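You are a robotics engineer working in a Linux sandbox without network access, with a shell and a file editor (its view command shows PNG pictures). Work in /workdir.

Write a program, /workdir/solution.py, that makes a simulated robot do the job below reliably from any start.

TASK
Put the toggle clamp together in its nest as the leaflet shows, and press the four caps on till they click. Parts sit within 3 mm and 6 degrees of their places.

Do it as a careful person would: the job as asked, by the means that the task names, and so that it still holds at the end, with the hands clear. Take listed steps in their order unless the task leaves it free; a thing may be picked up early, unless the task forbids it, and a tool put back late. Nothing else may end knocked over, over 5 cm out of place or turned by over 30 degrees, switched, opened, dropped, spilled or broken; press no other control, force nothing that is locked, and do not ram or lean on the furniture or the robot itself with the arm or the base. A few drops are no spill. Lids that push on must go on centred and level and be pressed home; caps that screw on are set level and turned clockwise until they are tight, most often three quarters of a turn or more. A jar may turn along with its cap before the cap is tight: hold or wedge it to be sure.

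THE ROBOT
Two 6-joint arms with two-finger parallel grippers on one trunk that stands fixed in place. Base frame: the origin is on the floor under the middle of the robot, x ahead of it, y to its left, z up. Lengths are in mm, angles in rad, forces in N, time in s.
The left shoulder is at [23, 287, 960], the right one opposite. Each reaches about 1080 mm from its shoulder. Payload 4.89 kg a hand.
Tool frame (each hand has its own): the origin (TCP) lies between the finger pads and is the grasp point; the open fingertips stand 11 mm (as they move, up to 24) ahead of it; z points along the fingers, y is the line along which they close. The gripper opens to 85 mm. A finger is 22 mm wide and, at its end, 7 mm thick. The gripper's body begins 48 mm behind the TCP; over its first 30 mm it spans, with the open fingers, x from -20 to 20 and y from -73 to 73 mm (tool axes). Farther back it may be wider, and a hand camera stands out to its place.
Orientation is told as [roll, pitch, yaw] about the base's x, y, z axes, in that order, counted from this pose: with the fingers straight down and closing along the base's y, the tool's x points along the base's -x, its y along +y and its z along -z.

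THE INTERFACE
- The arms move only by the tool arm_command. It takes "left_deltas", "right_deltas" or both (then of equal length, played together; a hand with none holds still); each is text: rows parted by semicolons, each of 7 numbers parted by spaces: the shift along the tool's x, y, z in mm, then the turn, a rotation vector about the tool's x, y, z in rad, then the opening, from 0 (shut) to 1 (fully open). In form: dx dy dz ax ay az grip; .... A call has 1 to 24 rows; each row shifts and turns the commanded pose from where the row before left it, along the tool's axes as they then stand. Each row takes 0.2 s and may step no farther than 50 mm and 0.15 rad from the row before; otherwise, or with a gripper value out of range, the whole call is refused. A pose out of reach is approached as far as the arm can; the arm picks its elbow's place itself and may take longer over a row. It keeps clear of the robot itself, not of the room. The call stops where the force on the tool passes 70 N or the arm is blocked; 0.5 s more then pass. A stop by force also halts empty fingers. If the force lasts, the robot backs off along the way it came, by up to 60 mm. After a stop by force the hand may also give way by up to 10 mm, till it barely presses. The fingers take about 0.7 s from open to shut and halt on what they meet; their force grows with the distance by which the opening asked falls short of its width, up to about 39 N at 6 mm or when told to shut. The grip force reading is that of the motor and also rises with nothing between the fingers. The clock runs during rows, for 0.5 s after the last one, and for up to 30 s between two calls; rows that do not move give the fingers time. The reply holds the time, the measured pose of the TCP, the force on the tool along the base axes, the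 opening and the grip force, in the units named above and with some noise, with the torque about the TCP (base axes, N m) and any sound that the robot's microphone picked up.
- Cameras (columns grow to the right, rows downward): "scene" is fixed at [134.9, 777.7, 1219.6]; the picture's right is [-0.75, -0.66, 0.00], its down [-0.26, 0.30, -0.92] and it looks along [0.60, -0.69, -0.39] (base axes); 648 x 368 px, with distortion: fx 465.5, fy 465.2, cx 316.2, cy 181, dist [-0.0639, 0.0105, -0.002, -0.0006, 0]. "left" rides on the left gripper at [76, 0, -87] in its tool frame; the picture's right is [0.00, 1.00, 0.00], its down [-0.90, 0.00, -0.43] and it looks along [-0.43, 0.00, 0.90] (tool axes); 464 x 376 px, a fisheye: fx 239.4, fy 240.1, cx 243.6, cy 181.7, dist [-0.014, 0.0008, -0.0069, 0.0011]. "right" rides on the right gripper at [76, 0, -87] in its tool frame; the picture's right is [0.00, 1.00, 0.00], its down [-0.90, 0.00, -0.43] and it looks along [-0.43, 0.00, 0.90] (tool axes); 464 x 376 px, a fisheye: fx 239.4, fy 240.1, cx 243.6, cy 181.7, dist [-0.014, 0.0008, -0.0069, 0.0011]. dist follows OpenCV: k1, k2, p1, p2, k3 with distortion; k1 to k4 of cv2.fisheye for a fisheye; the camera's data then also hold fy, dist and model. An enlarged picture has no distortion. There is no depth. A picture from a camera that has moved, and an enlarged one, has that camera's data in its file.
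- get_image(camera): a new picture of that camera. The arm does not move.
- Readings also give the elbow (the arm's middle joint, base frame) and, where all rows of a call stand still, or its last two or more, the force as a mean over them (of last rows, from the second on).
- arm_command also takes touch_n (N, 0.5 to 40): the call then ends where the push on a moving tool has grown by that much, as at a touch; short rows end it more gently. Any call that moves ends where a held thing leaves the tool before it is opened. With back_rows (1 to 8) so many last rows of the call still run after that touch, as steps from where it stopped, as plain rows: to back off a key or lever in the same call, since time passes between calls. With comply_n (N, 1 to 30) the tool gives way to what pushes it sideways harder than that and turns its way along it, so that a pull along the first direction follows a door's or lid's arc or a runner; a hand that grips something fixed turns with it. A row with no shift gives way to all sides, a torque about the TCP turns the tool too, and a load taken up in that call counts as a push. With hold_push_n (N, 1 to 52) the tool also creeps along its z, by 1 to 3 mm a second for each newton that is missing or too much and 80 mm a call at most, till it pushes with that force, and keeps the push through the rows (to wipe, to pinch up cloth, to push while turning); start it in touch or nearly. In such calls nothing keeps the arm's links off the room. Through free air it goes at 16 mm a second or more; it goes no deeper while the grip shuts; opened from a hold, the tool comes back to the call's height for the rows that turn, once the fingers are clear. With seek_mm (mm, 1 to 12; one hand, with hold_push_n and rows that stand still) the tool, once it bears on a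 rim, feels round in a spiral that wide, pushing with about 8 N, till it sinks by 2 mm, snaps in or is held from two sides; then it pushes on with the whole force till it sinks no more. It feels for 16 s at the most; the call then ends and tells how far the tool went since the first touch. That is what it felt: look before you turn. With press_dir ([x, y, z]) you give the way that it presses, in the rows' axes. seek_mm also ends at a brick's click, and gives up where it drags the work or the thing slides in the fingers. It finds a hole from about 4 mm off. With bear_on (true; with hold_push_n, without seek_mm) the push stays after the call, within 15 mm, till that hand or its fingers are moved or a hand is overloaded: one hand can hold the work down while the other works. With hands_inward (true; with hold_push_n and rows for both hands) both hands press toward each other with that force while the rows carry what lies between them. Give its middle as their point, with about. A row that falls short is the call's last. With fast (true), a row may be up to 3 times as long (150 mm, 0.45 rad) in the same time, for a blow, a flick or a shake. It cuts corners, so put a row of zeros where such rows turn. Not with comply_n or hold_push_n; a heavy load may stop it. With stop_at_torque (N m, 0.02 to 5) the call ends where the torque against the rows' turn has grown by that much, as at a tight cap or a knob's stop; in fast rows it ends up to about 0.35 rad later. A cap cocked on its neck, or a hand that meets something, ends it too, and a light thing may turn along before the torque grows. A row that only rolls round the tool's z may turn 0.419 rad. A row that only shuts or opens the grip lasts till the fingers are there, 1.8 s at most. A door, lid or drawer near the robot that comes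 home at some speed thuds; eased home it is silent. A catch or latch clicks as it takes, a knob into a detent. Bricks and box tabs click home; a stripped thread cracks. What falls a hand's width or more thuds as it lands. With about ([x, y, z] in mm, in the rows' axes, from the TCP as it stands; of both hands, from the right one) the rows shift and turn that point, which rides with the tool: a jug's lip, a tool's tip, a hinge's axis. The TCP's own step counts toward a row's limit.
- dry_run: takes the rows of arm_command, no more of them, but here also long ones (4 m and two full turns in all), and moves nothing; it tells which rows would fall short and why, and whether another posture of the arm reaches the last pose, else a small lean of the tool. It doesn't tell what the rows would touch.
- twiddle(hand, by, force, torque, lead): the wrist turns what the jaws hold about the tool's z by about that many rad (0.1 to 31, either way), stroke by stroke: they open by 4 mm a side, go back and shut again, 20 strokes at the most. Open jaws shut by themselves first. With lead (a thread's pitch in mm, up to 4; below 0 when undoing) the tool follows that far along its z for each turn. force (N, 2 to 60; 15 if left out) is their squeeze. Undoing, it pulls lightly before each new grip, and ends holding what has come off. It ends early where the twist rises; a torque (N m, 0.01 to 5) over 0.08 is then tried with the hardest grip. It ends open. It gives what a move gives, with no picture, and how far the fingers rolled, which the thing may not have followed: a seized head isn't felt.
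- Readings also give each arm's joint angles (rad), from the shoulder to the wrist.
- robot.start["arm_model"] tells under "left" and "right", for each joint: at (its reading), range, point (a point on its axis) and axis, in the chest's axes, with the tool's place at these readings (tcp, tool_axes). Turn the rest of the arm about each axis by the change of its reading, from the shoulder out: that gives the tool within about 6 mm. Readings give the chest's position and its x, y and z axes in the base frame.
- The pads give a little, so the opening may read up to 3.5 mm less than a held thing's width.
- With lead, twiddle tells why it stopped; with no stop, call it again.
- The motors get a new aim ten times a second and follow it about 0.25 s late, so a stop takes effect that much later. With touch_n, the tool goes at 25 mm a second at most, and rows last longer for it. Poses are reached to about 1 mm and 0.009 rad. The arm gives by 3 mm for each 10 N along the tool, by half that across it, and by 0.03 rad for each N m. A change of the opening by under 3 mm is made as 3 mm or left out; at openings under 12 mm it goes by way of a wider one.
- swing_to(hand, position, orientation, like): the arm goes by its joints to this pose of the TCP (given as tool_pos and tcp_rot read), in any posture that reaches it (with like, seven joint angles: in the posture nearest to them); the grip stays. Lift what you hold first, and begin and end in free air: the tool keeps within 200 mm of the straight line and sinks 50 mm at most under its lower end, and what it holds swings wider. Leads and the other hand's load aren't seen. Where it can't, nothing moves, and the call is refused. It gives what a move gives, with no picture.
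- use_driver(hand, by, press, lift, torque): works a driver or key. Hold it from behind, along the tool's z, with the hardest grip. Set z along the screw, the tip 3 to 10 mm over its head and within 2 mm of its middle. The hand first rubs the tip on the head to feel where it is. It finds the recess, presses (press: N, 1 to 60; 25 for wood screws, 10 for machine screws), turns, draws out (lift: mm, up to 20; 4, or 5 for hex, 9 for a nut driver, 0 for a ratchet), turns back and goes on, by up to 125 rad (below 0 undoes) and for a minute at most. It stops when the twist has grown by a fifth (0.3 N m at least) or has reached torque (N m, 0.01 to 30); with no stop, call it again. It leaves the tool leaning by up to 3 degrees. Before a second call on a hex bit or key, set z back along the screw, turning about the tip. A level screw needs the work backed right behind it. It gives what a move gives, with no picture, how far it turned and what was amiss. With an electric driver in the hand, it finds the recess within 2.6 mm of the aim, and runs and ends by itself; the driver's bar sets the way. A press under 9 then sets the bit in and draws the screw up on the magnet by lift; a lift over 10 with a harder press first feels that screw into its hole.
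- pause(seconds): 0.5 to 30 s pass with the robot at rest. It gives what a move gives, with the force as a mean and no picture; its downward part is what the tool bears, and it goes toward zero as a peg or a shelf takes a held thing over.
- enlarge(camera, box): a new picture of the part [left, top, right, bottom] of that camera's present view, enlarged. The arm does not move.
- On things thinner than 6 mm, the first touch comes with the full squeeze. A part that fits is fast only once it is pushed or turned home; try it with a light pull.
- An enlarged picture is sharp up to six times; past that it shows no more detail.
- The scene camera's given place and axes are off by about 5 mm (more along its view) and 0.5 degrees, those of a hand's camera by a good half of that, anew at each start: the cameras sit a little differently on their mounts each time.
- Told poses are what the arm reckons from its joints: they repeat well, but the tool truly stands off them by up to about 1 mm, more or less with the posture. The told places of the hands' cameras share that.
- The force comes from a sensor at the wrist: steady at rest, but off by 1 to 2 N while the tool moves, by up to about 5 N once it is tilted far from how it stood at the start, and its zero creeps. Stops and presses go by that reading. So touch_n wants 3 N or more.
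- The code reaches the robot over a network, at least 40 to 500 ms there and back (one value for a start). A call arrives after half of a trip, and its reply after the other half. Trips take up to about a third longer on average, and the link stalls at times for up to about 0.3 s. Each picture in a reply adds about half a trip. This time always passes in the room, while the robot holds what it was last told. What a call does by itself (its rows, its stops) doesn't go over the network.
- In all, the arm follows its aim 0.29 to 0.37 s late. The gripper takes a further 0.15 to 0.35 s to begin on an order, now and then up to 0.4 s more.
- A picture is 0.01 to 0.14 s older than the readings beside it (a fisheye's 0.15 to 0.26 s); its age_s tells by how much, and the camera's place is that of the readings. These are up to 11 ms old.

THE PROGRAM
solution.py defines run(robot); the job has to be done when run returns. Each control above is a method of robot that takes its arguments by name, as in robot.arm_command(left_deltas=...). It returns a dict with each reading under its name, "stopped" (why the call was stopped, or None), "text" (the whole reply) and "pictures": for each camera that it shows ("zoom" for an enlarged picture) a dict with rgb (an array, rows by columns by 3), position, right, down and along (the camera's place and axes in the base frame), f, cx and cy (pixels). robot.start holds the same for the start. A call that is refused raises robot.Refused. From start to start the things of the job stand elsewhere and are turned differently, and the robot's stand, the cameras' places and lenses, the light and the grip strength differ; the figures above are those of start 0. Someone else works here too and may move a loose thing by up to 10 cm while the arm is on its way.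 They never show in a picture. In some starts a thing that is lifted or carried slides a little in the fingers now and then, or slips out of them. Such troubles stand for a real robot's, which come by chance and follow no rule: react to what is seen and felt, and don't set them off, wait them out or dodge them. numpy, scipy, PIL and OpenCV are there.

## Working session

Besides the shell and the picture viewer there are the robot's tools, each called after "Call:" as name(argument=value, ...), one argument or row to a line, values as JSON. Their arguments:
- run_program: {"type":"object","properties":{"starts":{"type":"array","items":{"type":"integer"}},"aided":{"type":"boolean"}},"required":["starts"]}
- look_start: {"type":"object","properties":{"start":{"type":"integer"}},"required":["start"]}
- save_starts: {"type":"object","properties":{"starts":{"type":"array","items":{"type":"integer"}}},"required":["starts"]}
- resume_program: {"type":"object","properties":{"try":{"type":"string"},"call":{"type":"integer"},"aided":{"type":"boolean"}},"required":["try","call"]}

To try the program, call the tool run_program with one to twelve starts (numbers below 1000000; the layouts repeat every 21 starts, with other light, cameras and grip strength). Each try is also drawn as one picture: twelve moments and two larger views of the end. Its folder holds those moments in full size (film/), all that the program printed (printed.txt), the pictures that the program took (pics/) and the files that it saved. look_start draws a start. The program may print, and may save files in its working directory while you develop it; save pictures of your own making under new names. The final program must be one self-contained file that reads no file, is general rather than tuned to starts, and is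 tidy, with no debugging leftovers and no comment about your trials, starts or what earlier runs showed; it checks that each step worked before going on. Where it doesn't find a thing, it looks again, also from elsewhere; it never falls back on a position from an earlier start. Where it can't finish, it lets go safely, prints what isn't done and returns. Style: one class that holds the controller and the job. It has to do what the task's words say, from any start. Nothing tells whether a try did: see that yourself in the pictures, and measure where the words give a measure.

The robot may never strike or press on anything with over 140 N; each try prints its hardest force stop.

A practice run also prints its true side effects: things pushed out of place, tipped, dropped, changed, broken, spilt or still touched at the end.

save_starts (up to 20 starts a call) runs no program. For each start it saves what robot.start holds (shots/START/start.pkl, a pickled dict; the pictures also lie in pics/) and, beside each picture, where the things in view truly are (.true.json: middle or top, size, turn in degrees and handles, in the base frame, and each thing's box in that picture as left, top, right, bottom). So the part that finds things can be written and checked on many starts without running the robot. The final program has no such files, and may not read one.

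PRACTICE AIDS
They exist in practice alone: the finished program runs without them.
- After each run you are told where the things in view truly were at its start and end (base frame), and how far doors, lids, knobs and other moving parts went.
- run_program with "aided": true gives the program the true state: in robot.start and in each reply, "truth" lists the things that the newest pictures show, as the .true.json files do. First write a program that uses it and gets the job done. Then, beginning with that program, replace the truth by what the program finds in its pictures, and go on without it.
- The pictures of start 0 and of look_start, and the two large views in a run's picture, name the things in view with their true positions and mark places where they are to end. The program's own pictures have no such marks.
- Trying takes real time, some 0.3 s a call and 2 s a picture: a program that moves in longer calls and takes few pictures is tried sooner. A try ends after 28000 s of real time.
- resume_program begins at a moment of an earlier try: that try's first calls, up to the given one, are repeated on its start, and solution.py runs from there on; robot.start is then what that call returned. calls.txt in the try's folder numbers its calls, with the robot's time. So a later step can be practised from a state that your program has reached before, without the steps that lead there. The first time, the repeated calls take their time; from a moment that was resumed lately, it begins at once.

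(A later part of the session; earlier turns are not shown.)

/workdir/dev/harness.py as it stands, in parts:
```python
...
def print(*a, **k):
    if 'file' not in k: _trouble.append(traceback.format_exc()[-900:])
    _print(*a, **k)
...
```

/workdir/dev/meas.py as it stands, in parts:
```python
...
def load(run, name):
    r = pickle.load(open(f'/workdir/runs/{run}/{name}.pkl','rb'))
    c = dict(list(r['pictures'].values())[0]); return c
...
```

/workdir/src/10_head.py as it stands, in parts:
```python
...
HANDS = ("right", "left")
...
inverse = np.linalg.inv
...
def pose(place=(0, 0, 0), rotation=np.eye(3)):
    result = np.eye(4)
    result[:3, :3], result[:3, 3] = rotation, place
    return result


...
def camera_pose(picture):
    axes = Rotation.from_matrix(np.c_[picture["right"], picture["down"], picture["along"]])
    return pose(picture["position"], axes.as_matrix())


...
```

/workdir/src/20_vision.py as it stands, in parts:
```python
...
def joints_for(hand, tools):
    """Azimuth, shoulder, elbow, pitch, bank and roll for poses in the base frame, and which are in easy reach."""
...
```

```bash
cd /workdir; cp solution.py /tmp/solution_023.py; cp -r src /tmp/src_bak10; cat runs/023_start100/printed.txt; python - <<'EOF'
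import re
L=[l.split() for l in open('/workdir/runs/023_start100/calls.txt') if l[0].isdigit()]
prev=0
out=[]
for l in L:
    t=float(l[1]); out.append(f"{l[0]}:{l[3][0]}{t-prev:.1f}"); prev=t
print(' '.join(out))
EOF
ls runs/023_start100/pics | grep png | tr '\n' ' '; cat /tmp/sheet.py
```

```text
Trouble: the right arm did not get through (it fell short).
The clamp is assembled and its four caps have clicked.
1:a8.0 2:a3.8 3:e0.1 4:a3.2 5:e0.2 6:a3.7 7:e0.1 8:a2.1 9:e0.2 10:a5.5 11:e0.2 12:a2.1 13:e0.1 14:a7.0 15:a5.4 16:e0.2 17:a2.1 18:e0.1 19:a3.7 20:e0.1 21:a1.9 22:e0.2 23:a5.6 24:a1.2 25:e0.2 26:a2.1 27:e0.1 28:a6.0 29:e0.2 30:a2.1 31:e0.1 32:a2.1 33:e0.2 34:a2.3 35:e0.1 36:a3.3 37:a3.9 38:e0.2 39:a4.9 40:e0.2 41:a2.1 42:e0.1 43:a2.3 44:e0.2 45:a3.1 46:e0.2 47:a2.3 48:e0.1 49:a35.6 50:a1.2 51:a4.4 52:a3.8 53:a1.0 54:a2.5 55:a4.1 56:a4.6 57:a4.4 58:a4.4 59:a0.9 60:a2.6 61:a5.9 62:a5.1 63:e0.1 64:a6.0 65:a4.7 66:e0.2 67:a5.6 68:a4.9 69:e0.2 70:a2.7 71:a3.7 72:e0.2 73:a1.3 74:a2.2 75:a1.3 76:a2.4 77:a2.8 78:a4.0 79:a4.4 80:a1.2 81:a2.6 82:a3.0 83:e0.2 84:a2.4 85:a3.8 86:e0.1 87:a1.4 88:a1.9 89:a1.4 90:a2.4 91:a2.0 92:a4.0 93:a4.0 94:a1.4 95:a2.5 96:a3.8 97:a5.3 98:e0.1 99:a2.7 100:a3.8 101:e0.2 102:a1.3 103:a2.0 104:a1.6 105:a2.4 106:a1.7 107:a2.8 108:e0.2 109:a1.5 110:a2.7 111:a2.3 112:a2.1 113:a1.6 114:e0.2 115:a5.4 116:a2.7 117:e0.2 118:a2.0 119:a3.8 120:e0.1 121:a1.3 122:a2.2 123:a1.6 124:a2.4 125:a2.5 126:a2.8 127:e0.2 128:a1.5 129:a2.5 130:a2.2 131:a2.2 132:a1.6 133:e0.2 134:a4.5 135:e0.1 136:a2.2 137:a4.0 138:e0.1 139:a1.1 140:a2.0 141:a1.4 142:a2.3 143:a3.0 144:a2.8 145:e0.2 146:a1.5 147:a2.7 148:a1.4 149:a2.2 150:a1.6 151:e0.1 152:a5.0 153:e0.2 154:a6.3 155:a3.9 156:e0.2 157:a1.3 158:a2.2 159:a1.4 160:a2.3 161:a3.9 162:a2.8 163:e0.1 164:a1.5 165:a2.8 166:a1.4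 167:a2.2 168:a1.6 169:e0.1 170:a24.1 171:a3.9 172:e0.2 173:a2.1 174:e0.1 175:a6.4 176:a3.6 177:e0.2 178:a1.3 179:a4.2 180:a2.0 181:a2.4 182:a5.6 183:a1.1 184:a4.0 185:a3.6 186:a1.4 187:a2.6 188:a5.7 189:a4.8 190:e0.1 191:a2.5 192:e0.2 193:a8.5 194:a2.0 195:a4.0 196:e0.1 197:a2.8 198:a1.9 199:a1.4 200:a2.4 201:a2.4 202:a2.0 203:e0.1 204:a1.5 205:a5.4 206:a3.2 207:a1.4 208:a2.1 209:a1.9 210:e0.1 211:a3.4 212:e0.2 213:a4.1 214:a3.3 215:e0.2 216:a1.3 217:a4.4 218:a1.4 219:a2.4 220:a2.7 221:a2.0 222:e0.2 223:a1.5 224:a5.3 225:a3.3 226:a1.4 227:a2.2 228:a1.4 229:e0.1 230:a5.8 231:e0.2 232:a3.8 233:a4.2 234:e0.1 235:a1.9 236:a2.1 237:a1.4 238:a2.4 239:a3.0 240:a4.0 241:a3.3 242:a1.9 243:a2.3 244:a3.9 245:e0.2 246:a4.0 247:a4.2 248:e0.2 249:a1.3 250:a2.0 251:a2.4 252:a2.5 253:a3.9 254:a2.6 255:e0.1 256:a1.5 257:a2.8 258:a1.4 259:a2.2 260:a1.6 261:e0.1 262:a6.4 263:e0.1 264:a6.5 265:a4.2 266:e0.1 267:a1.3 268:a1.8 269:a1.4 270:a2.5 271:a4.5 272:a2.5 273:e0.2 274:a1.5 275:a2.8 276:a1.4 277:a2.2 278:a1.4 279:e0.1 280:a4.9 281:a4.6 282:e0.2 283:a2.6 284:a4.0 285:e0.1 286:a1.6 287:a2.2 288:a1.3 289:a2.4 290:a1.8 291:a1.8 292:e0.1 293:a1.5 294:a4.0 295:a4.4 296:a3.2 297:a1.4 298:a1.9 299:a1.4 300:e0.2 301:a4.9 302:e0.2 303:a4.5 304:a4.0 305:e0.1 306:a1.3 307:a2.0 308:a1.6 309:a2.6 310:a5.6 311:a2.0 312:a1.9 313:e0.2 314:a1.5 315:a4.0 316:a8.5 317:a3.2 318:a1.3 319:a2.2 320:a2.2 321:e0.2 322:a12.0 323:a1.0 324:a3.8 325:e0.1 326:a3.7 327:e0.2 328:a4.7 329:a3.4 330:e0.1 331:a1.5 332:a4.3 333:a1.4 334:a1.9 335:a3.6 336:e0.1 337:a3.1 338:e0.2 339:a4.4 340:a3.4 341:e0.2 342:a1.3 343:a4.5 344:a1.4 345:a2.4 346:a3.2 347:a2.0 348:e0.2 349:a1.4 350:a3.8 351:a3.2 352:a1.4 353:a2.0 354:a1.4 355:e0.1 356:a4.9 357:a3.9 358:e0.2 359:a3.1 360:e0.1 361:a8.9 362:a2.4 363:a3.0 364:e0.2 365:a1.5 366:a2.2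 367:a1.5 368:a2.2 369:a2.4 370:a1.8 371:e0.2 372:a1.4 373:a3.8 374:a3.2 375:a1.6 376:a1.8 377:a2.0 378:e0.1 379:a8.3 380:a4.2 381:e0.2 382:a5.8 383:a4.0 384:e0.1 385:a1.3 386:a2.2 387:a1.4 388:a2.6 389:a1.8 390:a1.9 391:e0.2 392:a1.4 393:a3.1 394:a3.1 395:a1.0 396:a2.2 397:a2.0 398:a1.4 399:e0.2 400:a4.6 401:a4.6 402:e0.2 403:a2.4 404:a4.0 405:e0.2 406:a1.2 407:a2.0 408:a1.4 409:a2.6 410:a2.0 411:a1.9 412:e0.2 413:a1.5 414:a3.2 415:a3.1 416:a1.0 417:a2.2 418:a2.6 419:a1.6 420:e0.2 421:a5.9 422:a3.2 423:e0.1 424:a2.3 425:a4.0 426:e0.1 427:a1.3 428:a2.2 429:a1.6 430:a2.5 431:a2.4 432:a1.9 433:e0.1 434:a1.7 435:a2.2 436:a17.4 437:a1.9 438:a1.2 439:a2.4 440:a4.1 441:a5.0 442:a1.4 443:a2.5 444:a3.0 445:a3.0 446:e0.2 447:a4.3 448:e0.1 449:a2.1 450:e0.2 451:a2.3 452:e0.1 453:a5.7 454:a1.0 455:a3.8 456:e0.2 457:a5.5 458:e0.1 459:a2.1 460:e0.1 461:a2.4 462:e0.1 463:a2.1 464:e0.1 465:a2.3 466:e0.2 467:a14.7 468:e0.2 469:a5.9 470:a4.0 471:e0.1 472:a1.3 473:a2.0 474:a1.6 475:a2.5 476:a2.4 477:a1.8 478:e0.2 479:a1.3 480:a2.8 481:a3.2 482:a1.0 483:a2.2 484:a2.6 485:a1.6 486:e0.2 487:a4.7 488:e0.2 489:a2.9 490:a4.0 491:e0.1 492:a1.4 493:a1.9 494:a1.4 495:a2.6 496:a3.4 497:a2.0 498:e0.1 499:a1.7 500:a3.3 501:a3.2 502:a1.0 503:a2.6 504:a2.0 505:a1.6 506:e0.1 507:a2.0 508:e0.1 509:a3.7 510:e0.2 511:a4.4 512:a4.0 513:e0.1 514:a2.7 515:a2.0 516:a1.3 517:a2.6 518:a2.9 519:a2.4 520:e0.2 521:a1.5 522:a1.4 523:a1.5 524:a5.3 525:a1.6 526:a1.3 527:a2.2 528:a1.4 529:e0.2 530:a3.7
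000_left.png 000_right.png 000_scene.png 004_zoom.png 007_zoom.png 009_zoom.png 012_zoom.png 015_zoom.png 017_zoom.png 022_zoom.png 024_zoom.png 027_zoom.png 029_zoom.png 033_zoom.png 035_zoom.png 038_zoom.png 040_zoom.png 042_zoom.png 045_zoom.png 049_zoom.png 052_zoom.png 054_zoom.png 056_zoom.png 059_zoom.png 061_zoom.png 081_zoom.png 085_zoom.png 089_zoom.png 093_zoom.png 105_zoom.png 109_zoom.png 123_zoom.png 126_zoom.png 134_zoom.png 141_zoom.png 144_zoom.png 148_zoom.png 155_zoom.png 162_zoom.png 164_zoom.png 167_zoom.png 175_zoom.png 182_zoom.png 184_zoom.png 187_zoom.png 195_zoom.png 201_zoom.png 205_zoom.png 207_zoom.png 210_zoom.png 225_zoom.png 227_zoom.png 231_zoom.png 239_zoom.png 246_zoom.png 249_zoom.png 252_zoom.png 259_zoom.png 267_zoom.png 269_zoom.png 272_zoom.png 284_zoom.png 287_zoom.png 295_zoom.png 301_zoom.png 303_zoom.png 307_zoom.png 314_zoom.png 320_zoom.png 323_zoom.png 327_zoom.png 334_zoom.png 342_zoom.png 345_zoom.png 348_zoom.png 356_zoom.png 365_zoom.png 369_zoom.png 371_zoom.png 374_zoom.png 381_zoom.png 383_zoom.png 386_zoom.png 393_zoom.png 401_zoom.png 404_zoom.png 406_zoom.png 410_zoom.png 417_zoom.png 425_zoom.png 428_zoom.png 431_zoom.png 438_zoom.png 447_zoom.png 450_zoom.png 453_zoom.png 460_zoom.png 468_zoom.png 472_zoom.png 475_zoom.png 482_zoom.png 496_zoom.png 498_zoom.png 500_zoom.png 502_zoom.png 506_zoom.png 508_zoom.png 510_zoom.png 512_zoom.png 514_zoom.png 516_zoom.png 519_zoom.png 522_zoom.png 529_zoom.png 537_zoom.png 539_zoom.png 542_zoom.png 550_zoom.png 558_zoom.png 560_zoom.png 562_zoom.png 565_zoom.png 572_zoom.png 581_zoom.png import sys,glob,cv2,numpy as np
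run,a,b,cols=sys.argv[1],int(sys.argv[2]),int(sys.argv[3]),int(sys.argv[4]); S=int(sys.argv[5]) if len(sys.argv)>5 else 250
fs=[f for f in sorted(glob.glob(f'/workdir/runs/{run}/pics/*_zoom.png')) if a<=int(f.split('/')[-1][:3])<=b]
ims=[]
for f in fs:
    im=cv2.imread(f); s=S/max(im.shape[:2]); im=cv2.resize(im,None,fx=s,fy=s,interpolation=cv2.INTER_AREA)
    c=np.zeros((S,S,3),np.uint8); c[:im.shape[0],:im.shape[1]]=im[:S,:S]
    cv2.putText(c,f.split('/')[-1][:3],(3,16),0,.6,(0,255,255),2); ims.append(c)
while len(ims)%cols: ims.append(np.zeros((S,S,3),np.uint8))
cv2.imwrite('/tmp/m.png',np.vstack([np.hstack(ims[i:i+cols]) for i in range(0,len(ims),cols)]))
```

```bash
cd /workdir; python - <<'EOF'
import glob,cv2,numpy as np
ims=[]
for r in sorted(glob.glob('runs/023_start*')):
    fs=sorted(glob.glob(r+'/pics/*zoom*.png'))
    for f in (fs[-1],):
        im=cv2.imread(f); im=cv2.resize(im,(380,380)); cv2.putText(im,r[9:],(4,18),0,.6,(0,255,255),2); ims.append(im)
cv2.imwrite('/tmp/m.png',np.vstack([np.hstack(ims[:5]),np.hstack(ims[5:])]))
EOF
```

```text
(no output)
```

View /tmp/m.png

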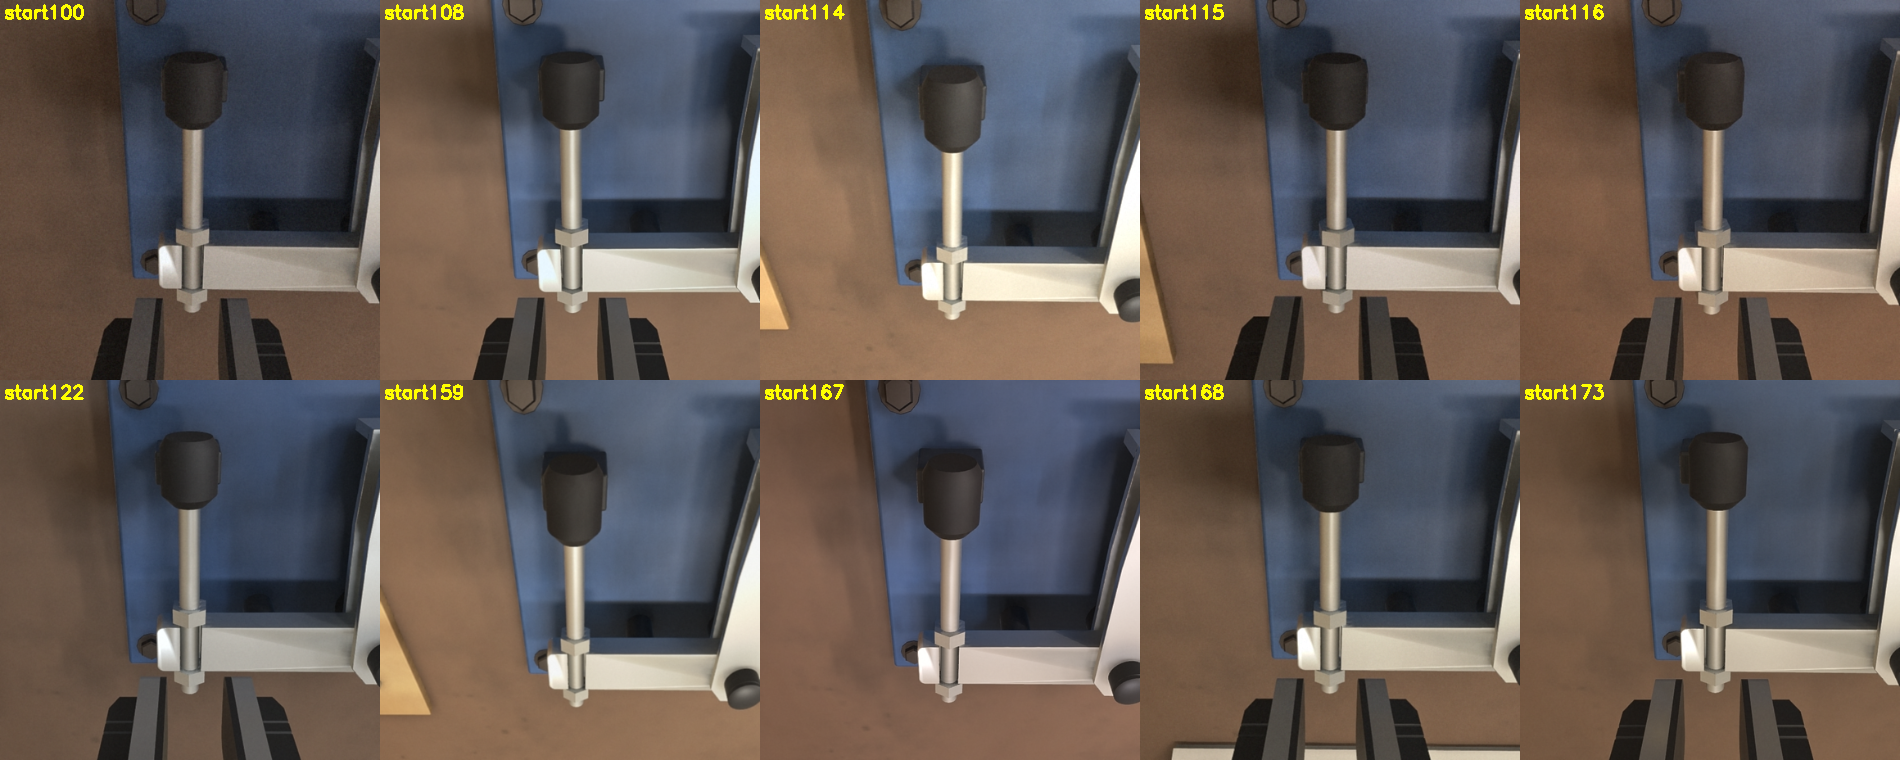

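```bash
cd /workdir; python /tmp/sheet.py 023_start100 447 550 7 270; head -3 runs/023_start100/calls.txt; ls runs/023_start100/film
```

```text
1 8.0 s arm_command
2 11.8 s arm_command
3 11.9 s enlarge
00_0s.png
01_42s.png
02_72s.png
03_148s.png
04_218s.png
05_309s.png
06_385s.png
07_563s.png
08_776s.png
09_1015s.png
10_1133s.png
11_1259s.png
```

View /tmp/m.png

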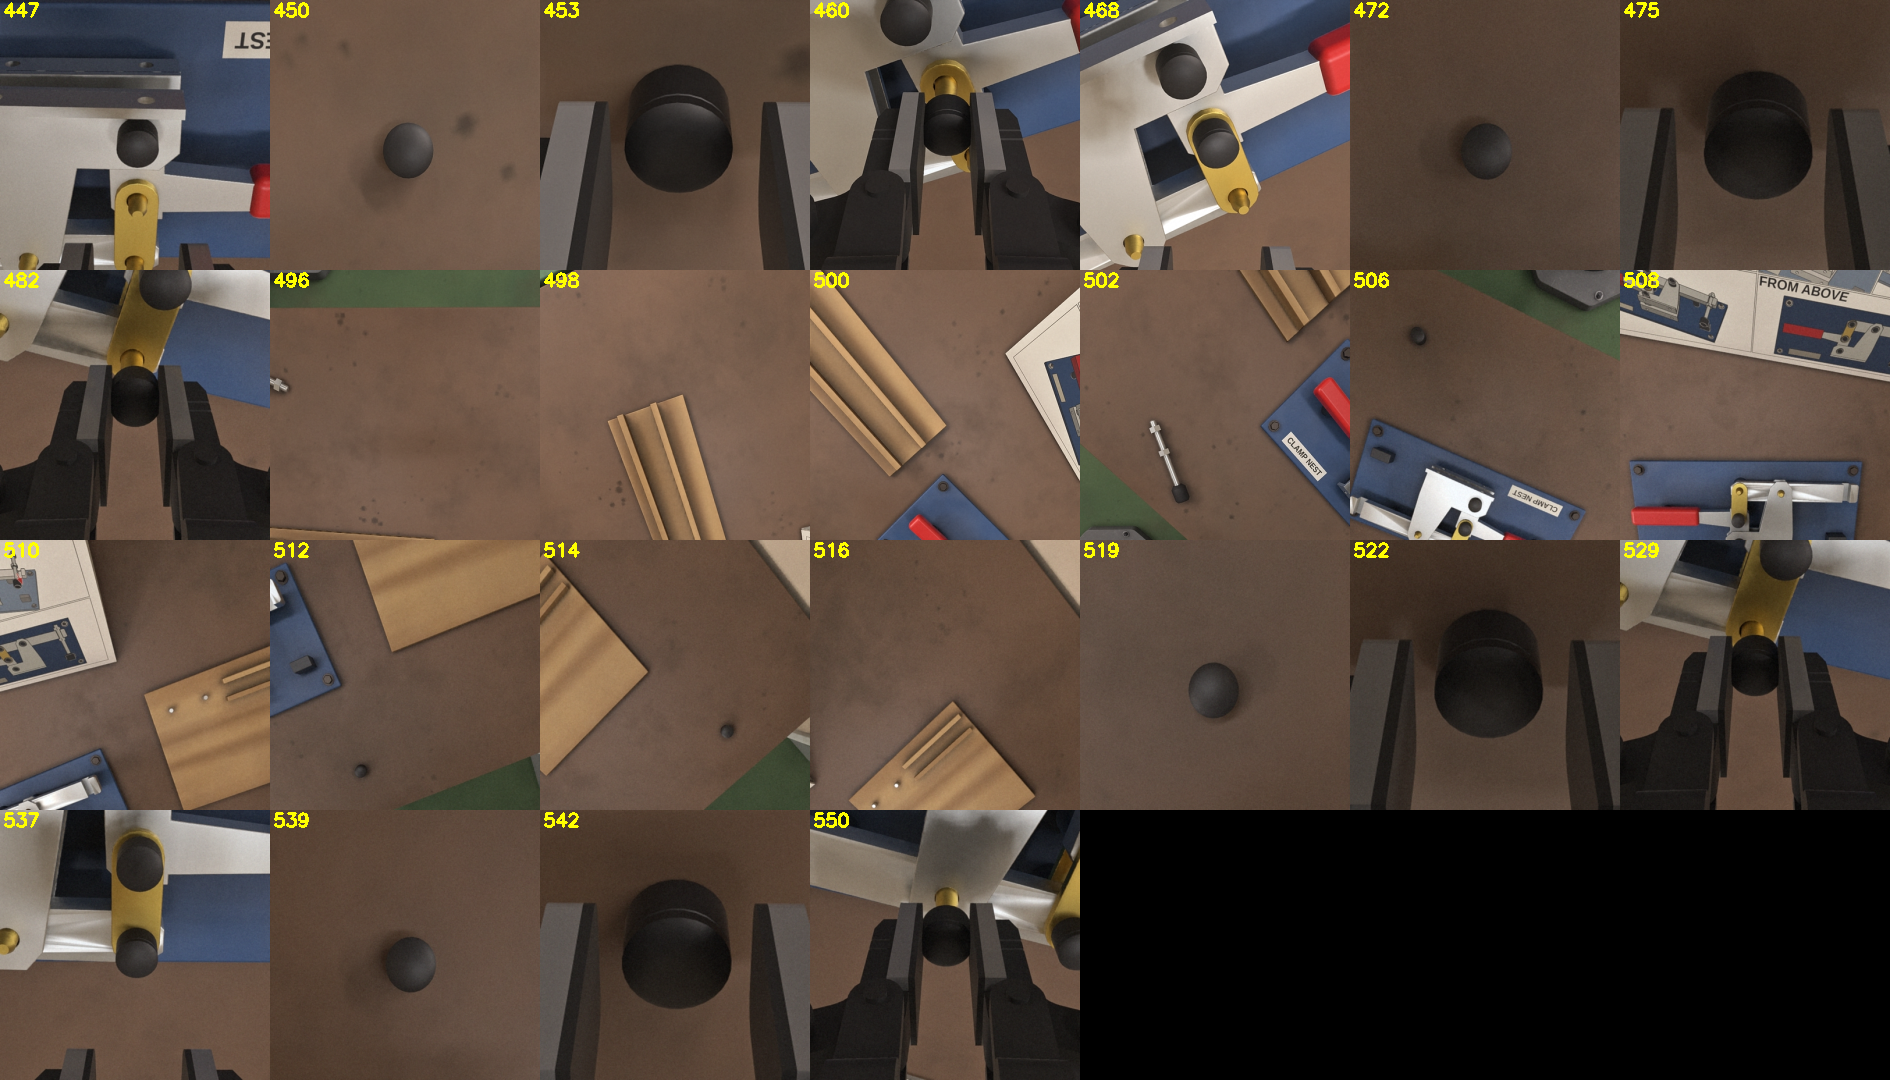

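View /workdir/runs/023_start100/film.png

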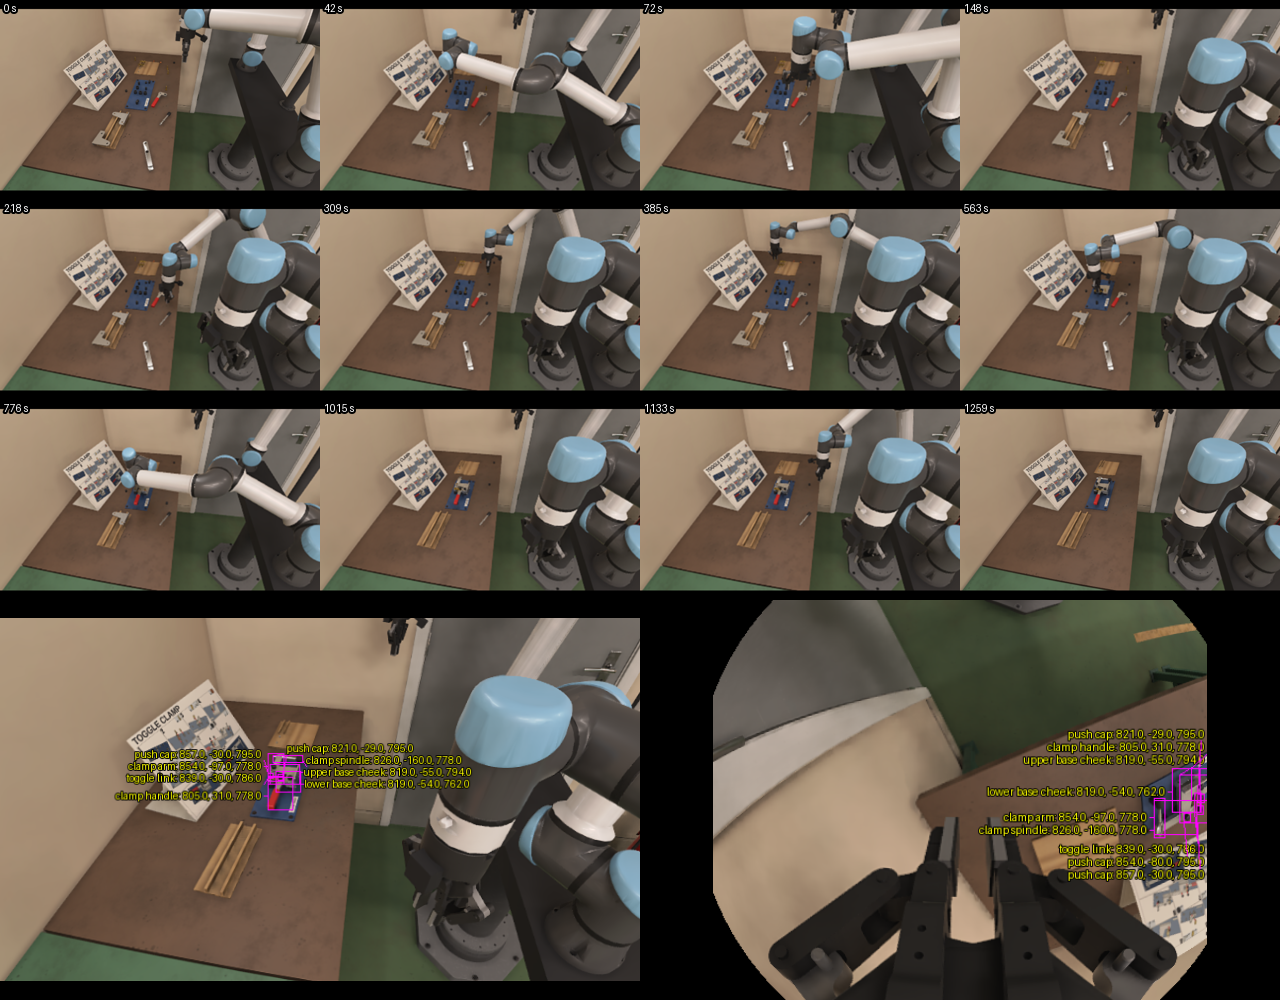

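```bash
cd /workdir; export OMP_NUM_THREADS=1; grep -n "def joints_for" -B2 -A75 src/20_vision.py; cat runs/023_start100/pics/482_zoom.json; echo; cat runs/023_start100/pics/529_zoom.json; sed -n 1,30p dev/lib.py
```

```text
275-# ---------------------------------------------------------------- arms
276-
277:def joints_for(hand, tools):
278-    """Azimuth, shoulder, elbow, pitch, bank and roll for poses in the base frame, and which are in easy reach."""
279-    wrist = tools[:, :3, 3] - WRIST_TO_TCP * tools[:, :3, 2] - ARM_BASE[hand]
280-    radius = np.sqrt(np.maximum(wrist[:, 0] ** 2 + wrist[:, 1] ** 2 - WRIST_OFFSET[hand] ** 2, 1))
281-    azimuth = np.arctan2(wrist[:, 1], wrist[:, 0]) - np.arctan2(WRIST_OFFSET[hand], radius)
282-    rest = turns(-azimuth, 2) @ tools[:, :3, :3] @ FINGERS_DOWN
283-    pitch, bank = np.arctan2(-rest[:, 0, 2], rest[:, 2, 2]), np.arcsin(np.clip(-rest[:, 1, 2], -1, 1))
284-    roll = np.arctan2(rest[:, 1, 0], rest[:, 1, 1])
285-    out, up = radius - WRIST_LINK * np.cos(pitch), wrist[:, 2] - WRIST_LINK * np.sin(pitch)
286-    elbow = np.arccos(np.clip((out ** 2 + up ** 2 - UPPER_ARM ** 2 - FOREARM ** 2) / (2 * UPPER_ARM * FOREARM), -1, 1))
287-    shoulder = np.arctan2(out, up) - np.arctan2(FOREARM * np.sin(elbow), UPPER_ARM + FOREARM * np.cos(elbow))
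288-    easy = (elbow > 0.28) & (elbow < 2.5) & (shoulder > -0.5) & (np.abs(roll) < 2.97) & (np.abs(bank) < 1.15)
289-    return np.c_[azimuth, shoulder, elbow, pitch, bank, roll], easy & (pitch > -0.8)
290-
291-
292-def arm_at(hand, joints):
293-    """The tool's poses and the centres of balls that enclose the arm, in the base frame."""
294-    azimuth, shoulder, elbow, pitch, bank, roll = joints.T
295-    heading = turns(azimuth, 2)
296-    out, side = heading[:, :, 0], heading[:, :, 1] * WRIST_OFFSET[hand]
297-
298-    def link(size, from_vertical):
299-        return size * (np.sin(from_vertical)[:, None] * out + np.cos(from_vertical)[:, None] * UP)
300-    knee = ARM_BASE[hand] + link(UPPER_ARM, shoulder)
301-    knuckle = knee + link(FOREARM, shoulder + elbow)
302-    wrist = knuckle + side + link(WRIST_LINK, np.pi / 2 - pitch)
303-    tools = np.tile(np.eye(4), (len(joints), 1, 1))
304-    tools[:, :3, :3] = heading @ turns(-pitch, 1) @ turns(bank, 0) @ turns(roll, 2) @ FINGERS_DOWN
305-    tools[:, :3, 3] = wrist + WRIST_TO_TCP * tools[:, :3, 2]
306-    balls = [knee, (knee + knuckle) / 2, knuckle, knuckle + side, wrist, wrist + 60 * tools[:, :3, 2]]
307-    return tools, np.stack(balls, 1)
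308-
309-
310-def paced(hand, joints):
311-    """Poses of the tool along a path of postures, each within a row's step of the one before."""
312-    tools = arm_at(hand, joints)[0]
313-    moved = length(np.diff(tools[:, :3, 3], axis=0), axis=1)
314-    turned = Rotation.from_matrix(tools[1:, :3, :3] @ tools[:-1, :3, :3].transpose(0, 2, 1)).magnitude()
315-    rows = np.r_[0, np.cumsum(np.maximum(moved / 42, turned / 0.13))]
316-    marks = np.linspace(0, rows[-1], int(rows[-1]) + 2)[1:]
317-    return arm_at(hand, np.array([np.interp(marks, rows, joint) for joint in joints.T]).T)[0]
{"position": [780.8, -49.5, 917.4], "right": [-0.2699, 0.9629, 0.0002], "down": [0.8667, 0.2429, 0.4356], "along": [0.4193, 0.1177, -0.9002], "f": 723.1, "cx": 230.4, "cy": 94.9, "age_s": 0.212}
{"position": [781.7, -48.0, 917.4], "right": [-0.2642, 0.9644, -0.0089], "down": [0.8695, 0.2423, 0.4304], "along": [0.4172, 0.106, -0.9025], "f": 723.1, "cx": 230.4, "cy": 96.5, "age_s": 0.211}import pickle,glob,time,json,sys
from PIL import Image
exec(compile(''.join(open(f).read() for f in sorted(glob.glob('/workdir/src/*.py'))),'src','exec'))
np.set_printoptions(precision=2,suppress=True,linewidth=200)
def overlay(view,things,S=1,cols=None):
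    im=cv2.resize(view.rgb,None,fx=S,fy=S,interpolation=cv2.INTER_CUBIC)
    for t in things:
        p,_=seen_outline(view,t)
        for u in project(view,p): cv2.circle(im,tuple(np.int32((u+.5)*S*16-8)),8,(0,255,0),-1,cv2.LINE_AA,4)
    return im
def grid(ims,cols,out,scale=1):
    if scale!=1: ims=[cv2.resize(i,None,fx=scale,fy=scale,interpolation=cv2.INTER_AREA) for i in ims]
    h=max(i.shape[0] for i in ims);w=max(i.shape[1] for i in ims);rows=(len(ims)+cols-1)//cols
    M=np.zeros((rows*h,cols*w,3),np.uint8)
    for k,i in enumerate(ims): M[k//cols*h:k//cols*h+i.shape[0],k%cols*w:k%cols*w+i.shape[1]]=i
    Image.fromarray(M).save(out)
def yaw_of(T): return np.degrees(np.arctan2(T[1,0],T[0,0]))
def restore(st, start=None):
    c=ClampAssembler.__new__(ClampAssembler)
    global _SH
    if '_SH' not in globals(): _SH=build_shapes()
    c.shapes=_SH; c.robot=SimpleNamespace(start=start)
    for k in ('base','correction','bench','hands','bench_colour','gap','mount','readings'): setattr(c,k,st[k])
    c.setbacks=st.get('setbacks',[]); c.nest=c.thing('nest',np.eye(4)); c.leaflet=c.thing('leaflet',st['leaflet'])
    def th(t): return SimpleNamespace(form=c.shapes[t['name']],**{'extra':False,'fallen':False,**t})
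    c.things=[th(t) for t in st['things']]; c.held=st['held'] and th(st['held'])
    return c
def load_view(f):
    d=pickle.load(open(f,'rb')); v=SimpleNamespace(**d['view']); v.smooth=cv2.GaussianBlur(np.float32(v.rgb),(0,0),0.7)
    return v,d['state']
```

```bash
cd /workdir; export OMP_NUM_THREADS=1; cat > /tmp/j.py <<'EOF'
exec(open('/workdir/dev/lib.py').read())
import os
print(open('/workdir/runs/023_start100/pics/482_zoom.json').read())
# zoom camera 'along' may be re-aimed; find the tool from the camera's mount
mount=pose((76,0,-87),Rotation.from_matrix(np.c_[(0,1,0),(-.9,0,-.436),(-.436,0,.9)]).as_matrix())
for run,ns in (('023_start100',(438,460,482,529,550)),('021_start147',None)):
    fs=sorted(glob.glob(f'/workdir/runs/{run}/pics/*_zoom.json'))
    for f in (fs[-3:] if ns is None else [f'/workdir/runs/{run}/pics/{n}_zoom.json' for n in ns]):
        p=json.load(open(f)); T=camera_pose(p)@inverse(mount)
        print(f[-28:],T[:3,3],T[:3,2],[joints_for(h,T[None])[0][0] for h in HANDS])
EOF
python /tmp/j.py
```

```text
{"position": [780.8, -49.5, 917.4], "right": [-0.2699, 0.9629, 0.0002], "down": [0.8667, 0.2429, 0.4356], "along": [0.4193, 0.1177, -0.9002], "f": 723.1, "cx": 230.4, "cy": 94.9, "age_s": 0.212}
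_start100/pics/438_zoom.json [785.01 -30.13 832.96] [ 0.24  0.04 -0.97] [array([ 0.34,  0.85,  1.25,  0.24, -0.05, -0.2 ]), array([-0.44,  0.94,  1.06,  0.21,  0.14,  0.56])]
_start100/pics/460_zoom.json [819.74 -29.41 829.43] [-0.01  0.   -1.  ] [array([ 0.32,  1.04,  0.79, -0.01,  0.  , -0.71]), array([-0.38,  1.15,  0.59, -0.01, -0.  , -0.01])]
_start100/pics/482_zoom.json [853.94 -28.98 830.36] [-0.  0. -1.] [array([ 0.31,  1.15,  0.58, -0.  ,  0.  , -0.03]), array([-0.37,  1.31,  0.26, -0.  , -0.  ,  0.64])]
_start100/pics/529_zoom.json [854.69 -28.81 829.94] [-0.   -0.01 -1.  ] [array([ 0.31,  1.16,  0.56, -0.01, -0.01, -0.04]), array([-0.36,  1.31,  0.26,  0.  , -0.01,  0.63])]
_start100/pics/550_zoom.json [851.67 -80.25 832.37] [-0.01 -0.   -1.  ] [array([ 0.25,  1.06,  0.74, -0.01, -0.  ,  0.02]), array([-0.42,  1.43,  0.  , -0.01, -0.01,  0.68])]
_start147/pics/731_zoom.json [659.95 235.76 776.06] [ 0.01 -0.05 -1.  ] [array([ 0.69,  1.24,  0.53, -0.02, -0.05,  1.17]), array([-0.06,  0.61,  1.8 ,  0.02, -0.05,  1.92])]
_start147/pics/739_zoom.json [ 811.86 -110.58  815.95] [-0.01 -0.   -1.  ] [array([ 0.23,  0.94,  1.03, -0.01, -0.  , -0.23]), array([-0.47,  1.45,  0.  , -0.  , -0.01,  0.46])]
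_start147/pics/747_zoom.json [ 815.31 -110.11  877.24] [ 0.14  0.   -0.99] [array([ 0.23,  0.82,  1.13,  0.13, -0.03, -0.23]), array([-0.48,  1.19,  0.41,  0.12,  0.06,  0.48])]
```

```bash
cd /workdir; cat > solution.py <<'EOF'
def run(robot):
    print("START", robot.start["text"])
    def go(label, rows, **kw):
        r = robot.arm_command(right_deltas=";".join(rows), **kw)
        print(label, r["stopped"], r["text"]); return r
    print(robot.dry_run(right_deltas=";".join(["0 0 1.2 0 0 0 0"] * 11))["text"])
    robot.enlarge(camera="right", box=[180, 150, 310, 300])
    go("DOWN", ["0 0 1.2 0 0 0 0"] * 11, touch_n=5)
    robot.enlarge(camera="right", box=[180, 150, 310, 300])
    robot.get_image(camera="scene")
    go("SEEK", ["0 0 0 0 0 0 0"] * 4, seek_mm=3, hold_push_n=10)
    robot.enlarge(camera="right", box=[180, 150, 310, 300])
    go("UP", ["0 0 -4 0 0 0 0"] * 3 + ["0 0 -15 0 0 0 0"] * 2)
    go("UP2", ["0 0 0 0 0 0 0"])
    robot.enlarge(camera="right", box=[180, 150, 310, 300])
EOF
```

```text
(no output)
```

Call:
resume_program(
  try="023_start100",
  call=434,
)

```text
start 100: the program ran to its end; ended at 1063 s after 10 calls; force stops 0; side effects: tc cap2 is still touched; picture: runs/024_start100/film.png
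truly, at the start (base frame, mm): pivot pin middle [970.0, -474.0, 758.0], turned -38.0 degrees; pivot pin middle [656.0, -104.0, 758.0], turned -10.0 degrees; pivot pin middle [665.0, -309.0, 758.0], turned 161.0 degrees; pivot pin middle [677.0, -374.0, 758.0], turned -32.0 degrees; lower base cheek middle [919.0, 363.0, 758.0], turned 80.0 degrees; toggle link middle [895.0, -383.0, 760.0], turned -92.0 degrees; bronze bush middle [745.0, -466.0, 747.0], turned 122.0 degrees; upper base cheek middle [890.0, 218.0, 773.0], turned -94.0 degrees; toggle link middle [894.0, -435.0, 760.0], turned -92.0 degrees; bronze bush middle [805.0, -478.0, 747.0], turned 0.0 degrees; clamp arm middle [686.0, 408.0, 746.0], turned 112.0 degrees; clamp handle middle [687.0, 13.0, 749.0], turned -104.0 degrees; clamp spindle middle [632.0, 167.0, 748.0], turned -26.0 degrees; push cap middle [821.0, 49.0, 754.0], turned 39.0 degrees; push cap middle [630.0, -483.0, 746.0], turned 151.0 degrees; push cap middle [808.0, -150.0, 754.0], turned -15.0 degrees
truly, at the end (base frame, mm): pivot pin middle [854.0, -80.0, 779.0], turned 12.0 degrees; pivot pin middle [788.0, -30.0, 779.0], turned -11.0 degrees; pivot pin middle [821.0, -29.0, 779.0], turned -170.0 degrees; pivot pin middle [856.0, -30.0, 779.0], turned -13.0 degrees; lower base cheek middle [819.0, -55.0, 762.0], turned -90.0 degrees; toggle link middle [839.0, -30.0, 770.0], turned -92.0 degrees; bronze bush middle [788.0, -30.0, 778.0], turned 25.0 degrees; upper base cheek middle [819.0, -55.0, 794.0], turned -91.0 degrees; toggle link middle [839.0, -30.0, 786.0], turned -93.0 degrees; bronze bush middle [854.0, -80.0, 778.0], turned -80.0 degrees; clamp arm middle [854.0, -97.0, 778.0], turned -91.0 degrees; clamp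 handle middle [805.0, 31.0, 778.0], turned -90.0 degrees; clamp spindle middle [632.0, 167.0, 748.0], turned -26.0 degrees; push cap middle [821.0, -29.0, 795.0], turned 0.0 degrees; push cap middle [630.0, -483.0, 746.0], turned 151.0 degrees; push cap middle [855.0, -35.0, 825.0], turned -4.0 degrees
.01, -0.01, 0.0]
left_gripper_width: 22.0
left_finger_force: 0.1
left_joint angles: [-0.651, -0.197, 0.0, 1.894, 1.7, 1.571, -0.003]
left_elbow: [-2.2, 364.1, 1376.9]
right_tool_pos: [855.8, -31.6, 823.3]
right_tcp_rot: [0.003, 0.122, 0.258]
right_wrist_force: [0.0, 1.6, 7.1]
right_mean force: [0.42, 0.61, 7.24]
right_moment: [0.08, 0.02, 0.0]
right_gripper_width: 15.6
right_finger_force: 36.2
right_joint angles: [0.3, 1.342, 0.0, 0.182, 1.401, 1.562, 0.04]
right_elbow: [452.8, -291.1, 1056.8]
right joints allow a turn about the tool's z of: [2.967, -2.967]
the right tool went since the first touch: [0.5, -1.9, 0.1]
chest position: [-0.3, -0.1, 959.9]
chest axes: [[1.0, 0.0, 0.0003], [0.0, 1.0, -0.0001], [-0.0003, 0.0001, 1.0]]
UP None t: 1061.3
left_tool_pos: [464.3, 560.1, 1086.0]
left_tcp_rot: [0.0, -0.005, 0.649]
left_wrist_force: [0.2, -0.2, 0.1]
left_moment: [0.05, 0.01, 0.0]
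left_gripper_width: 22.0
left_finger_force: 0.1
left_joint angles: [-0.651, -0.197, 0.0, 1.894, 1.7, 1.571, -0.003]
left_elbow: [-2.2, 364.1, 1376.9]
right_tool_pos: [857.2, -33.6, 844.6]
right_tcp_rot: [0.004, 0.12, 0.267]
right_wrist_force: [0.0, 0.6, -1.1]
right_moment: [-0.09, 0.03, 0.0]
right_gripper_width: 15.6
right_finger_force: 36.1
right_joint angles: [0.298, 1.372, 0.0, 0.065, 1.316, 1.564, 0.03]
right_elbow: [456.0, -291.1, 1044.0]
right hand out of reach, approached as far as the arm can: row 5 (row 5: joint 3 at its end (1 is at the shoulder); short by 16.0 mm and 0.0 rad)
right joints allow a turn about the tool's z of: [2.967, -2.967]
chest position: [-0.0, -0.1, 959.9]
chest axes: [[1.0, 0.0, 0.0], [0.0, 1.0, 0.0], [0.0, 0.0, 1.0]]
UP2 None t: 1062.3
left_tool_pos: [464.3, 560.1, 1086.1]
left_tcp_rot: [0.0, -0.005, 0.649]
left_wrist_force: [0.0, -0.5, 0.3]
left_mean force: [0.05, -0.1, 0.08]
left_moment: [0.08, -0.02, 0.0]
left_gripper_width: 22.0
left_finger_force: 0.1
left_joint angles: [-0.651, -0.199, 0.0, 1.894, 1.7, 1.571, -0.003]
left_elbow: [-2.2, 364.1, 1376.9]
right_tool_pos: [857.2, -33.5, 844.4]
right_tcp_rot: [0.004, 0.12, 0.267]
right_wrist_force: [0.4, 0.4, -1.3]
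right_mean force: [0.16, 0.39, -1.21]
right_moment: [-0.07, 0.08, 0.0]
right_gripper_width: 15.6
right_finger_force: 35.0
right_joint angles: [0.298, 1.372, 0.0, 0.065, 1.316, 1.564, 0.03]
right_elbow: [456.0, -291.1, 1044.0]
right joints allow a turn about the tool's z of: [2.967, -2.967]
chest position: [-0.0, -0.1, 959.9]
chest axes: [[1.0, 0.0, 0.0], [0.0, 1.0, 0.0], [0.0, 0.0, 1.0]]
```

```bash
cd /workdir; cp solution.py /tmp/probe1.py; cp /tmp/solution_023.py solution.py; ls runs | tail -2
```

```text
023_start173
024_start100
```

```bash
cd /workdir; cmp solution.py /tmp/solution_023.py && echo restored; grep -v "^left_\|^chest" runs/024_start100/printed.txt | head -70; ls runs/024_start100/pics
```

```text
restored
START t: 1038.9
right_tool_pos: [855.8, -29.4, 827.0]
right_tcp_rot: [0.005, 0.129, 0.271]
right_wrist_force: [0.6, 0.2, -0.7]
right_moment: [-0.03, 0.11, 0.0]
right_gripper_width: 15.6
right_finger_force: 35.9
right_joint angles: [0.302, 1.401, 0.0, 0.045, 1.318, 1.562, 0.031]
right_elbow: [458.0, -288.8, 1030.9]
right joints allow a turn about the tool's z of: [2.967, -2.967]
every row is in reach
DOWN stopped in row 8 (right hand): the force on the tool changed by as much as was asked; the commanded pose now lies on the row's line, as far along as the tool got t: 1041.5
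right_tool_pos: [855.2, -29.6, 823.4]
right_tcp_rot: [0.005, 0.131, 0.271]
right_wrist_force: [0.4, 0.2, 0.4]
right_moment: [-0.03, 0.1, 0.0]
right_gripper_width: 15.6
right_finger_force: 36.1
right_joint angles: [0.302, 1.377, 0.0, 0.106, 1.353, 1.562, 0.031]
right_elbow: [456.0, -288.9, 1042.0]
right joints allow a turn about the tool's z of: [2.967, -2.967]
stopped in row 8 (right hand): the force on the tool changed by as much as was asked; the commanded pose now lies on the row's line, as far along as the tool got
SEEK None t: 1059.3
right_tool_pos: [855.8, -31.6, 823.3]
right_tcp_rot: [0.003, 0.122, 0.258]
right_wrist_force: [0.0, 1.6, 7.1]
right_mean force: [0.42, 0.61, 7.24]
right_moment: [0.08, 0.02, 0.0]
right_gripper_width: 15.6
right_finger_force: 36.2
right_joint angles: [0.3, 1.342, 0.0, 0.182, 1.401, 1.562, 0.04]
right_elbow: [452.8, -291.1, 1056.8]
right joints allow a turn about the tool's z of: [2.967, -2.967]
the right tool went since the first touch: [0.5, -1.9, 0.1]
UP None t: 1061.3
right_tool_pos: [857.2, -33.6, 844.6]
right_tcp_rot: [0.004, 0.12, 0.267]
right_wrist_force: [0.0, 0.6, -1.1]
right_moment: [-0.09, 0.03, 0.0]
right_gripper_width: 15.6
right_finger_force: 36.1
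right_joint angles: [0.298, 1.372, 0.0, 0.065, 1.316, 1.564, 0.03]
right_elbow: [456.0, -291.1, 1044.0]
right hand out of reach, approached as far as the arm can: row 5 (row 5: joint 3 at its end (1 is at the shoulder); short by 16.0 mm and 0.0 rad)
right joints allow a turn about the tool's z of: [2.967, -2.967]
UP2 None t: 1062.3
right_tool_pos: [857.2, -33.5, 844.4]
right_tcp_rot: [0.004, 0.12, 0.267]
right_wrist_force: [0.4, 0.4, -1.3]
right_mean force: [0.16, 0.39, -1.21]
right_moment: [-0.07, 0.08, 0.0]
right_gripper_width: 15.6
right_finger_force: 35.0
right_joint angles: [0.298, 1.372, 0.0, 0.065, 1.316, 1.564, 0.03]
right_elbow: [456.0, -291.1, 1044.0]
right joints allow a turn about the tool's z of: [2.967, -2.967]
486_zoom.json
486_zoom.png
488_zoom.json
488_zoom.png
489_scene.json
489_scene.png
491_zoom.json
491_zoom.png
494_zoom.json
494_zoom.png
```

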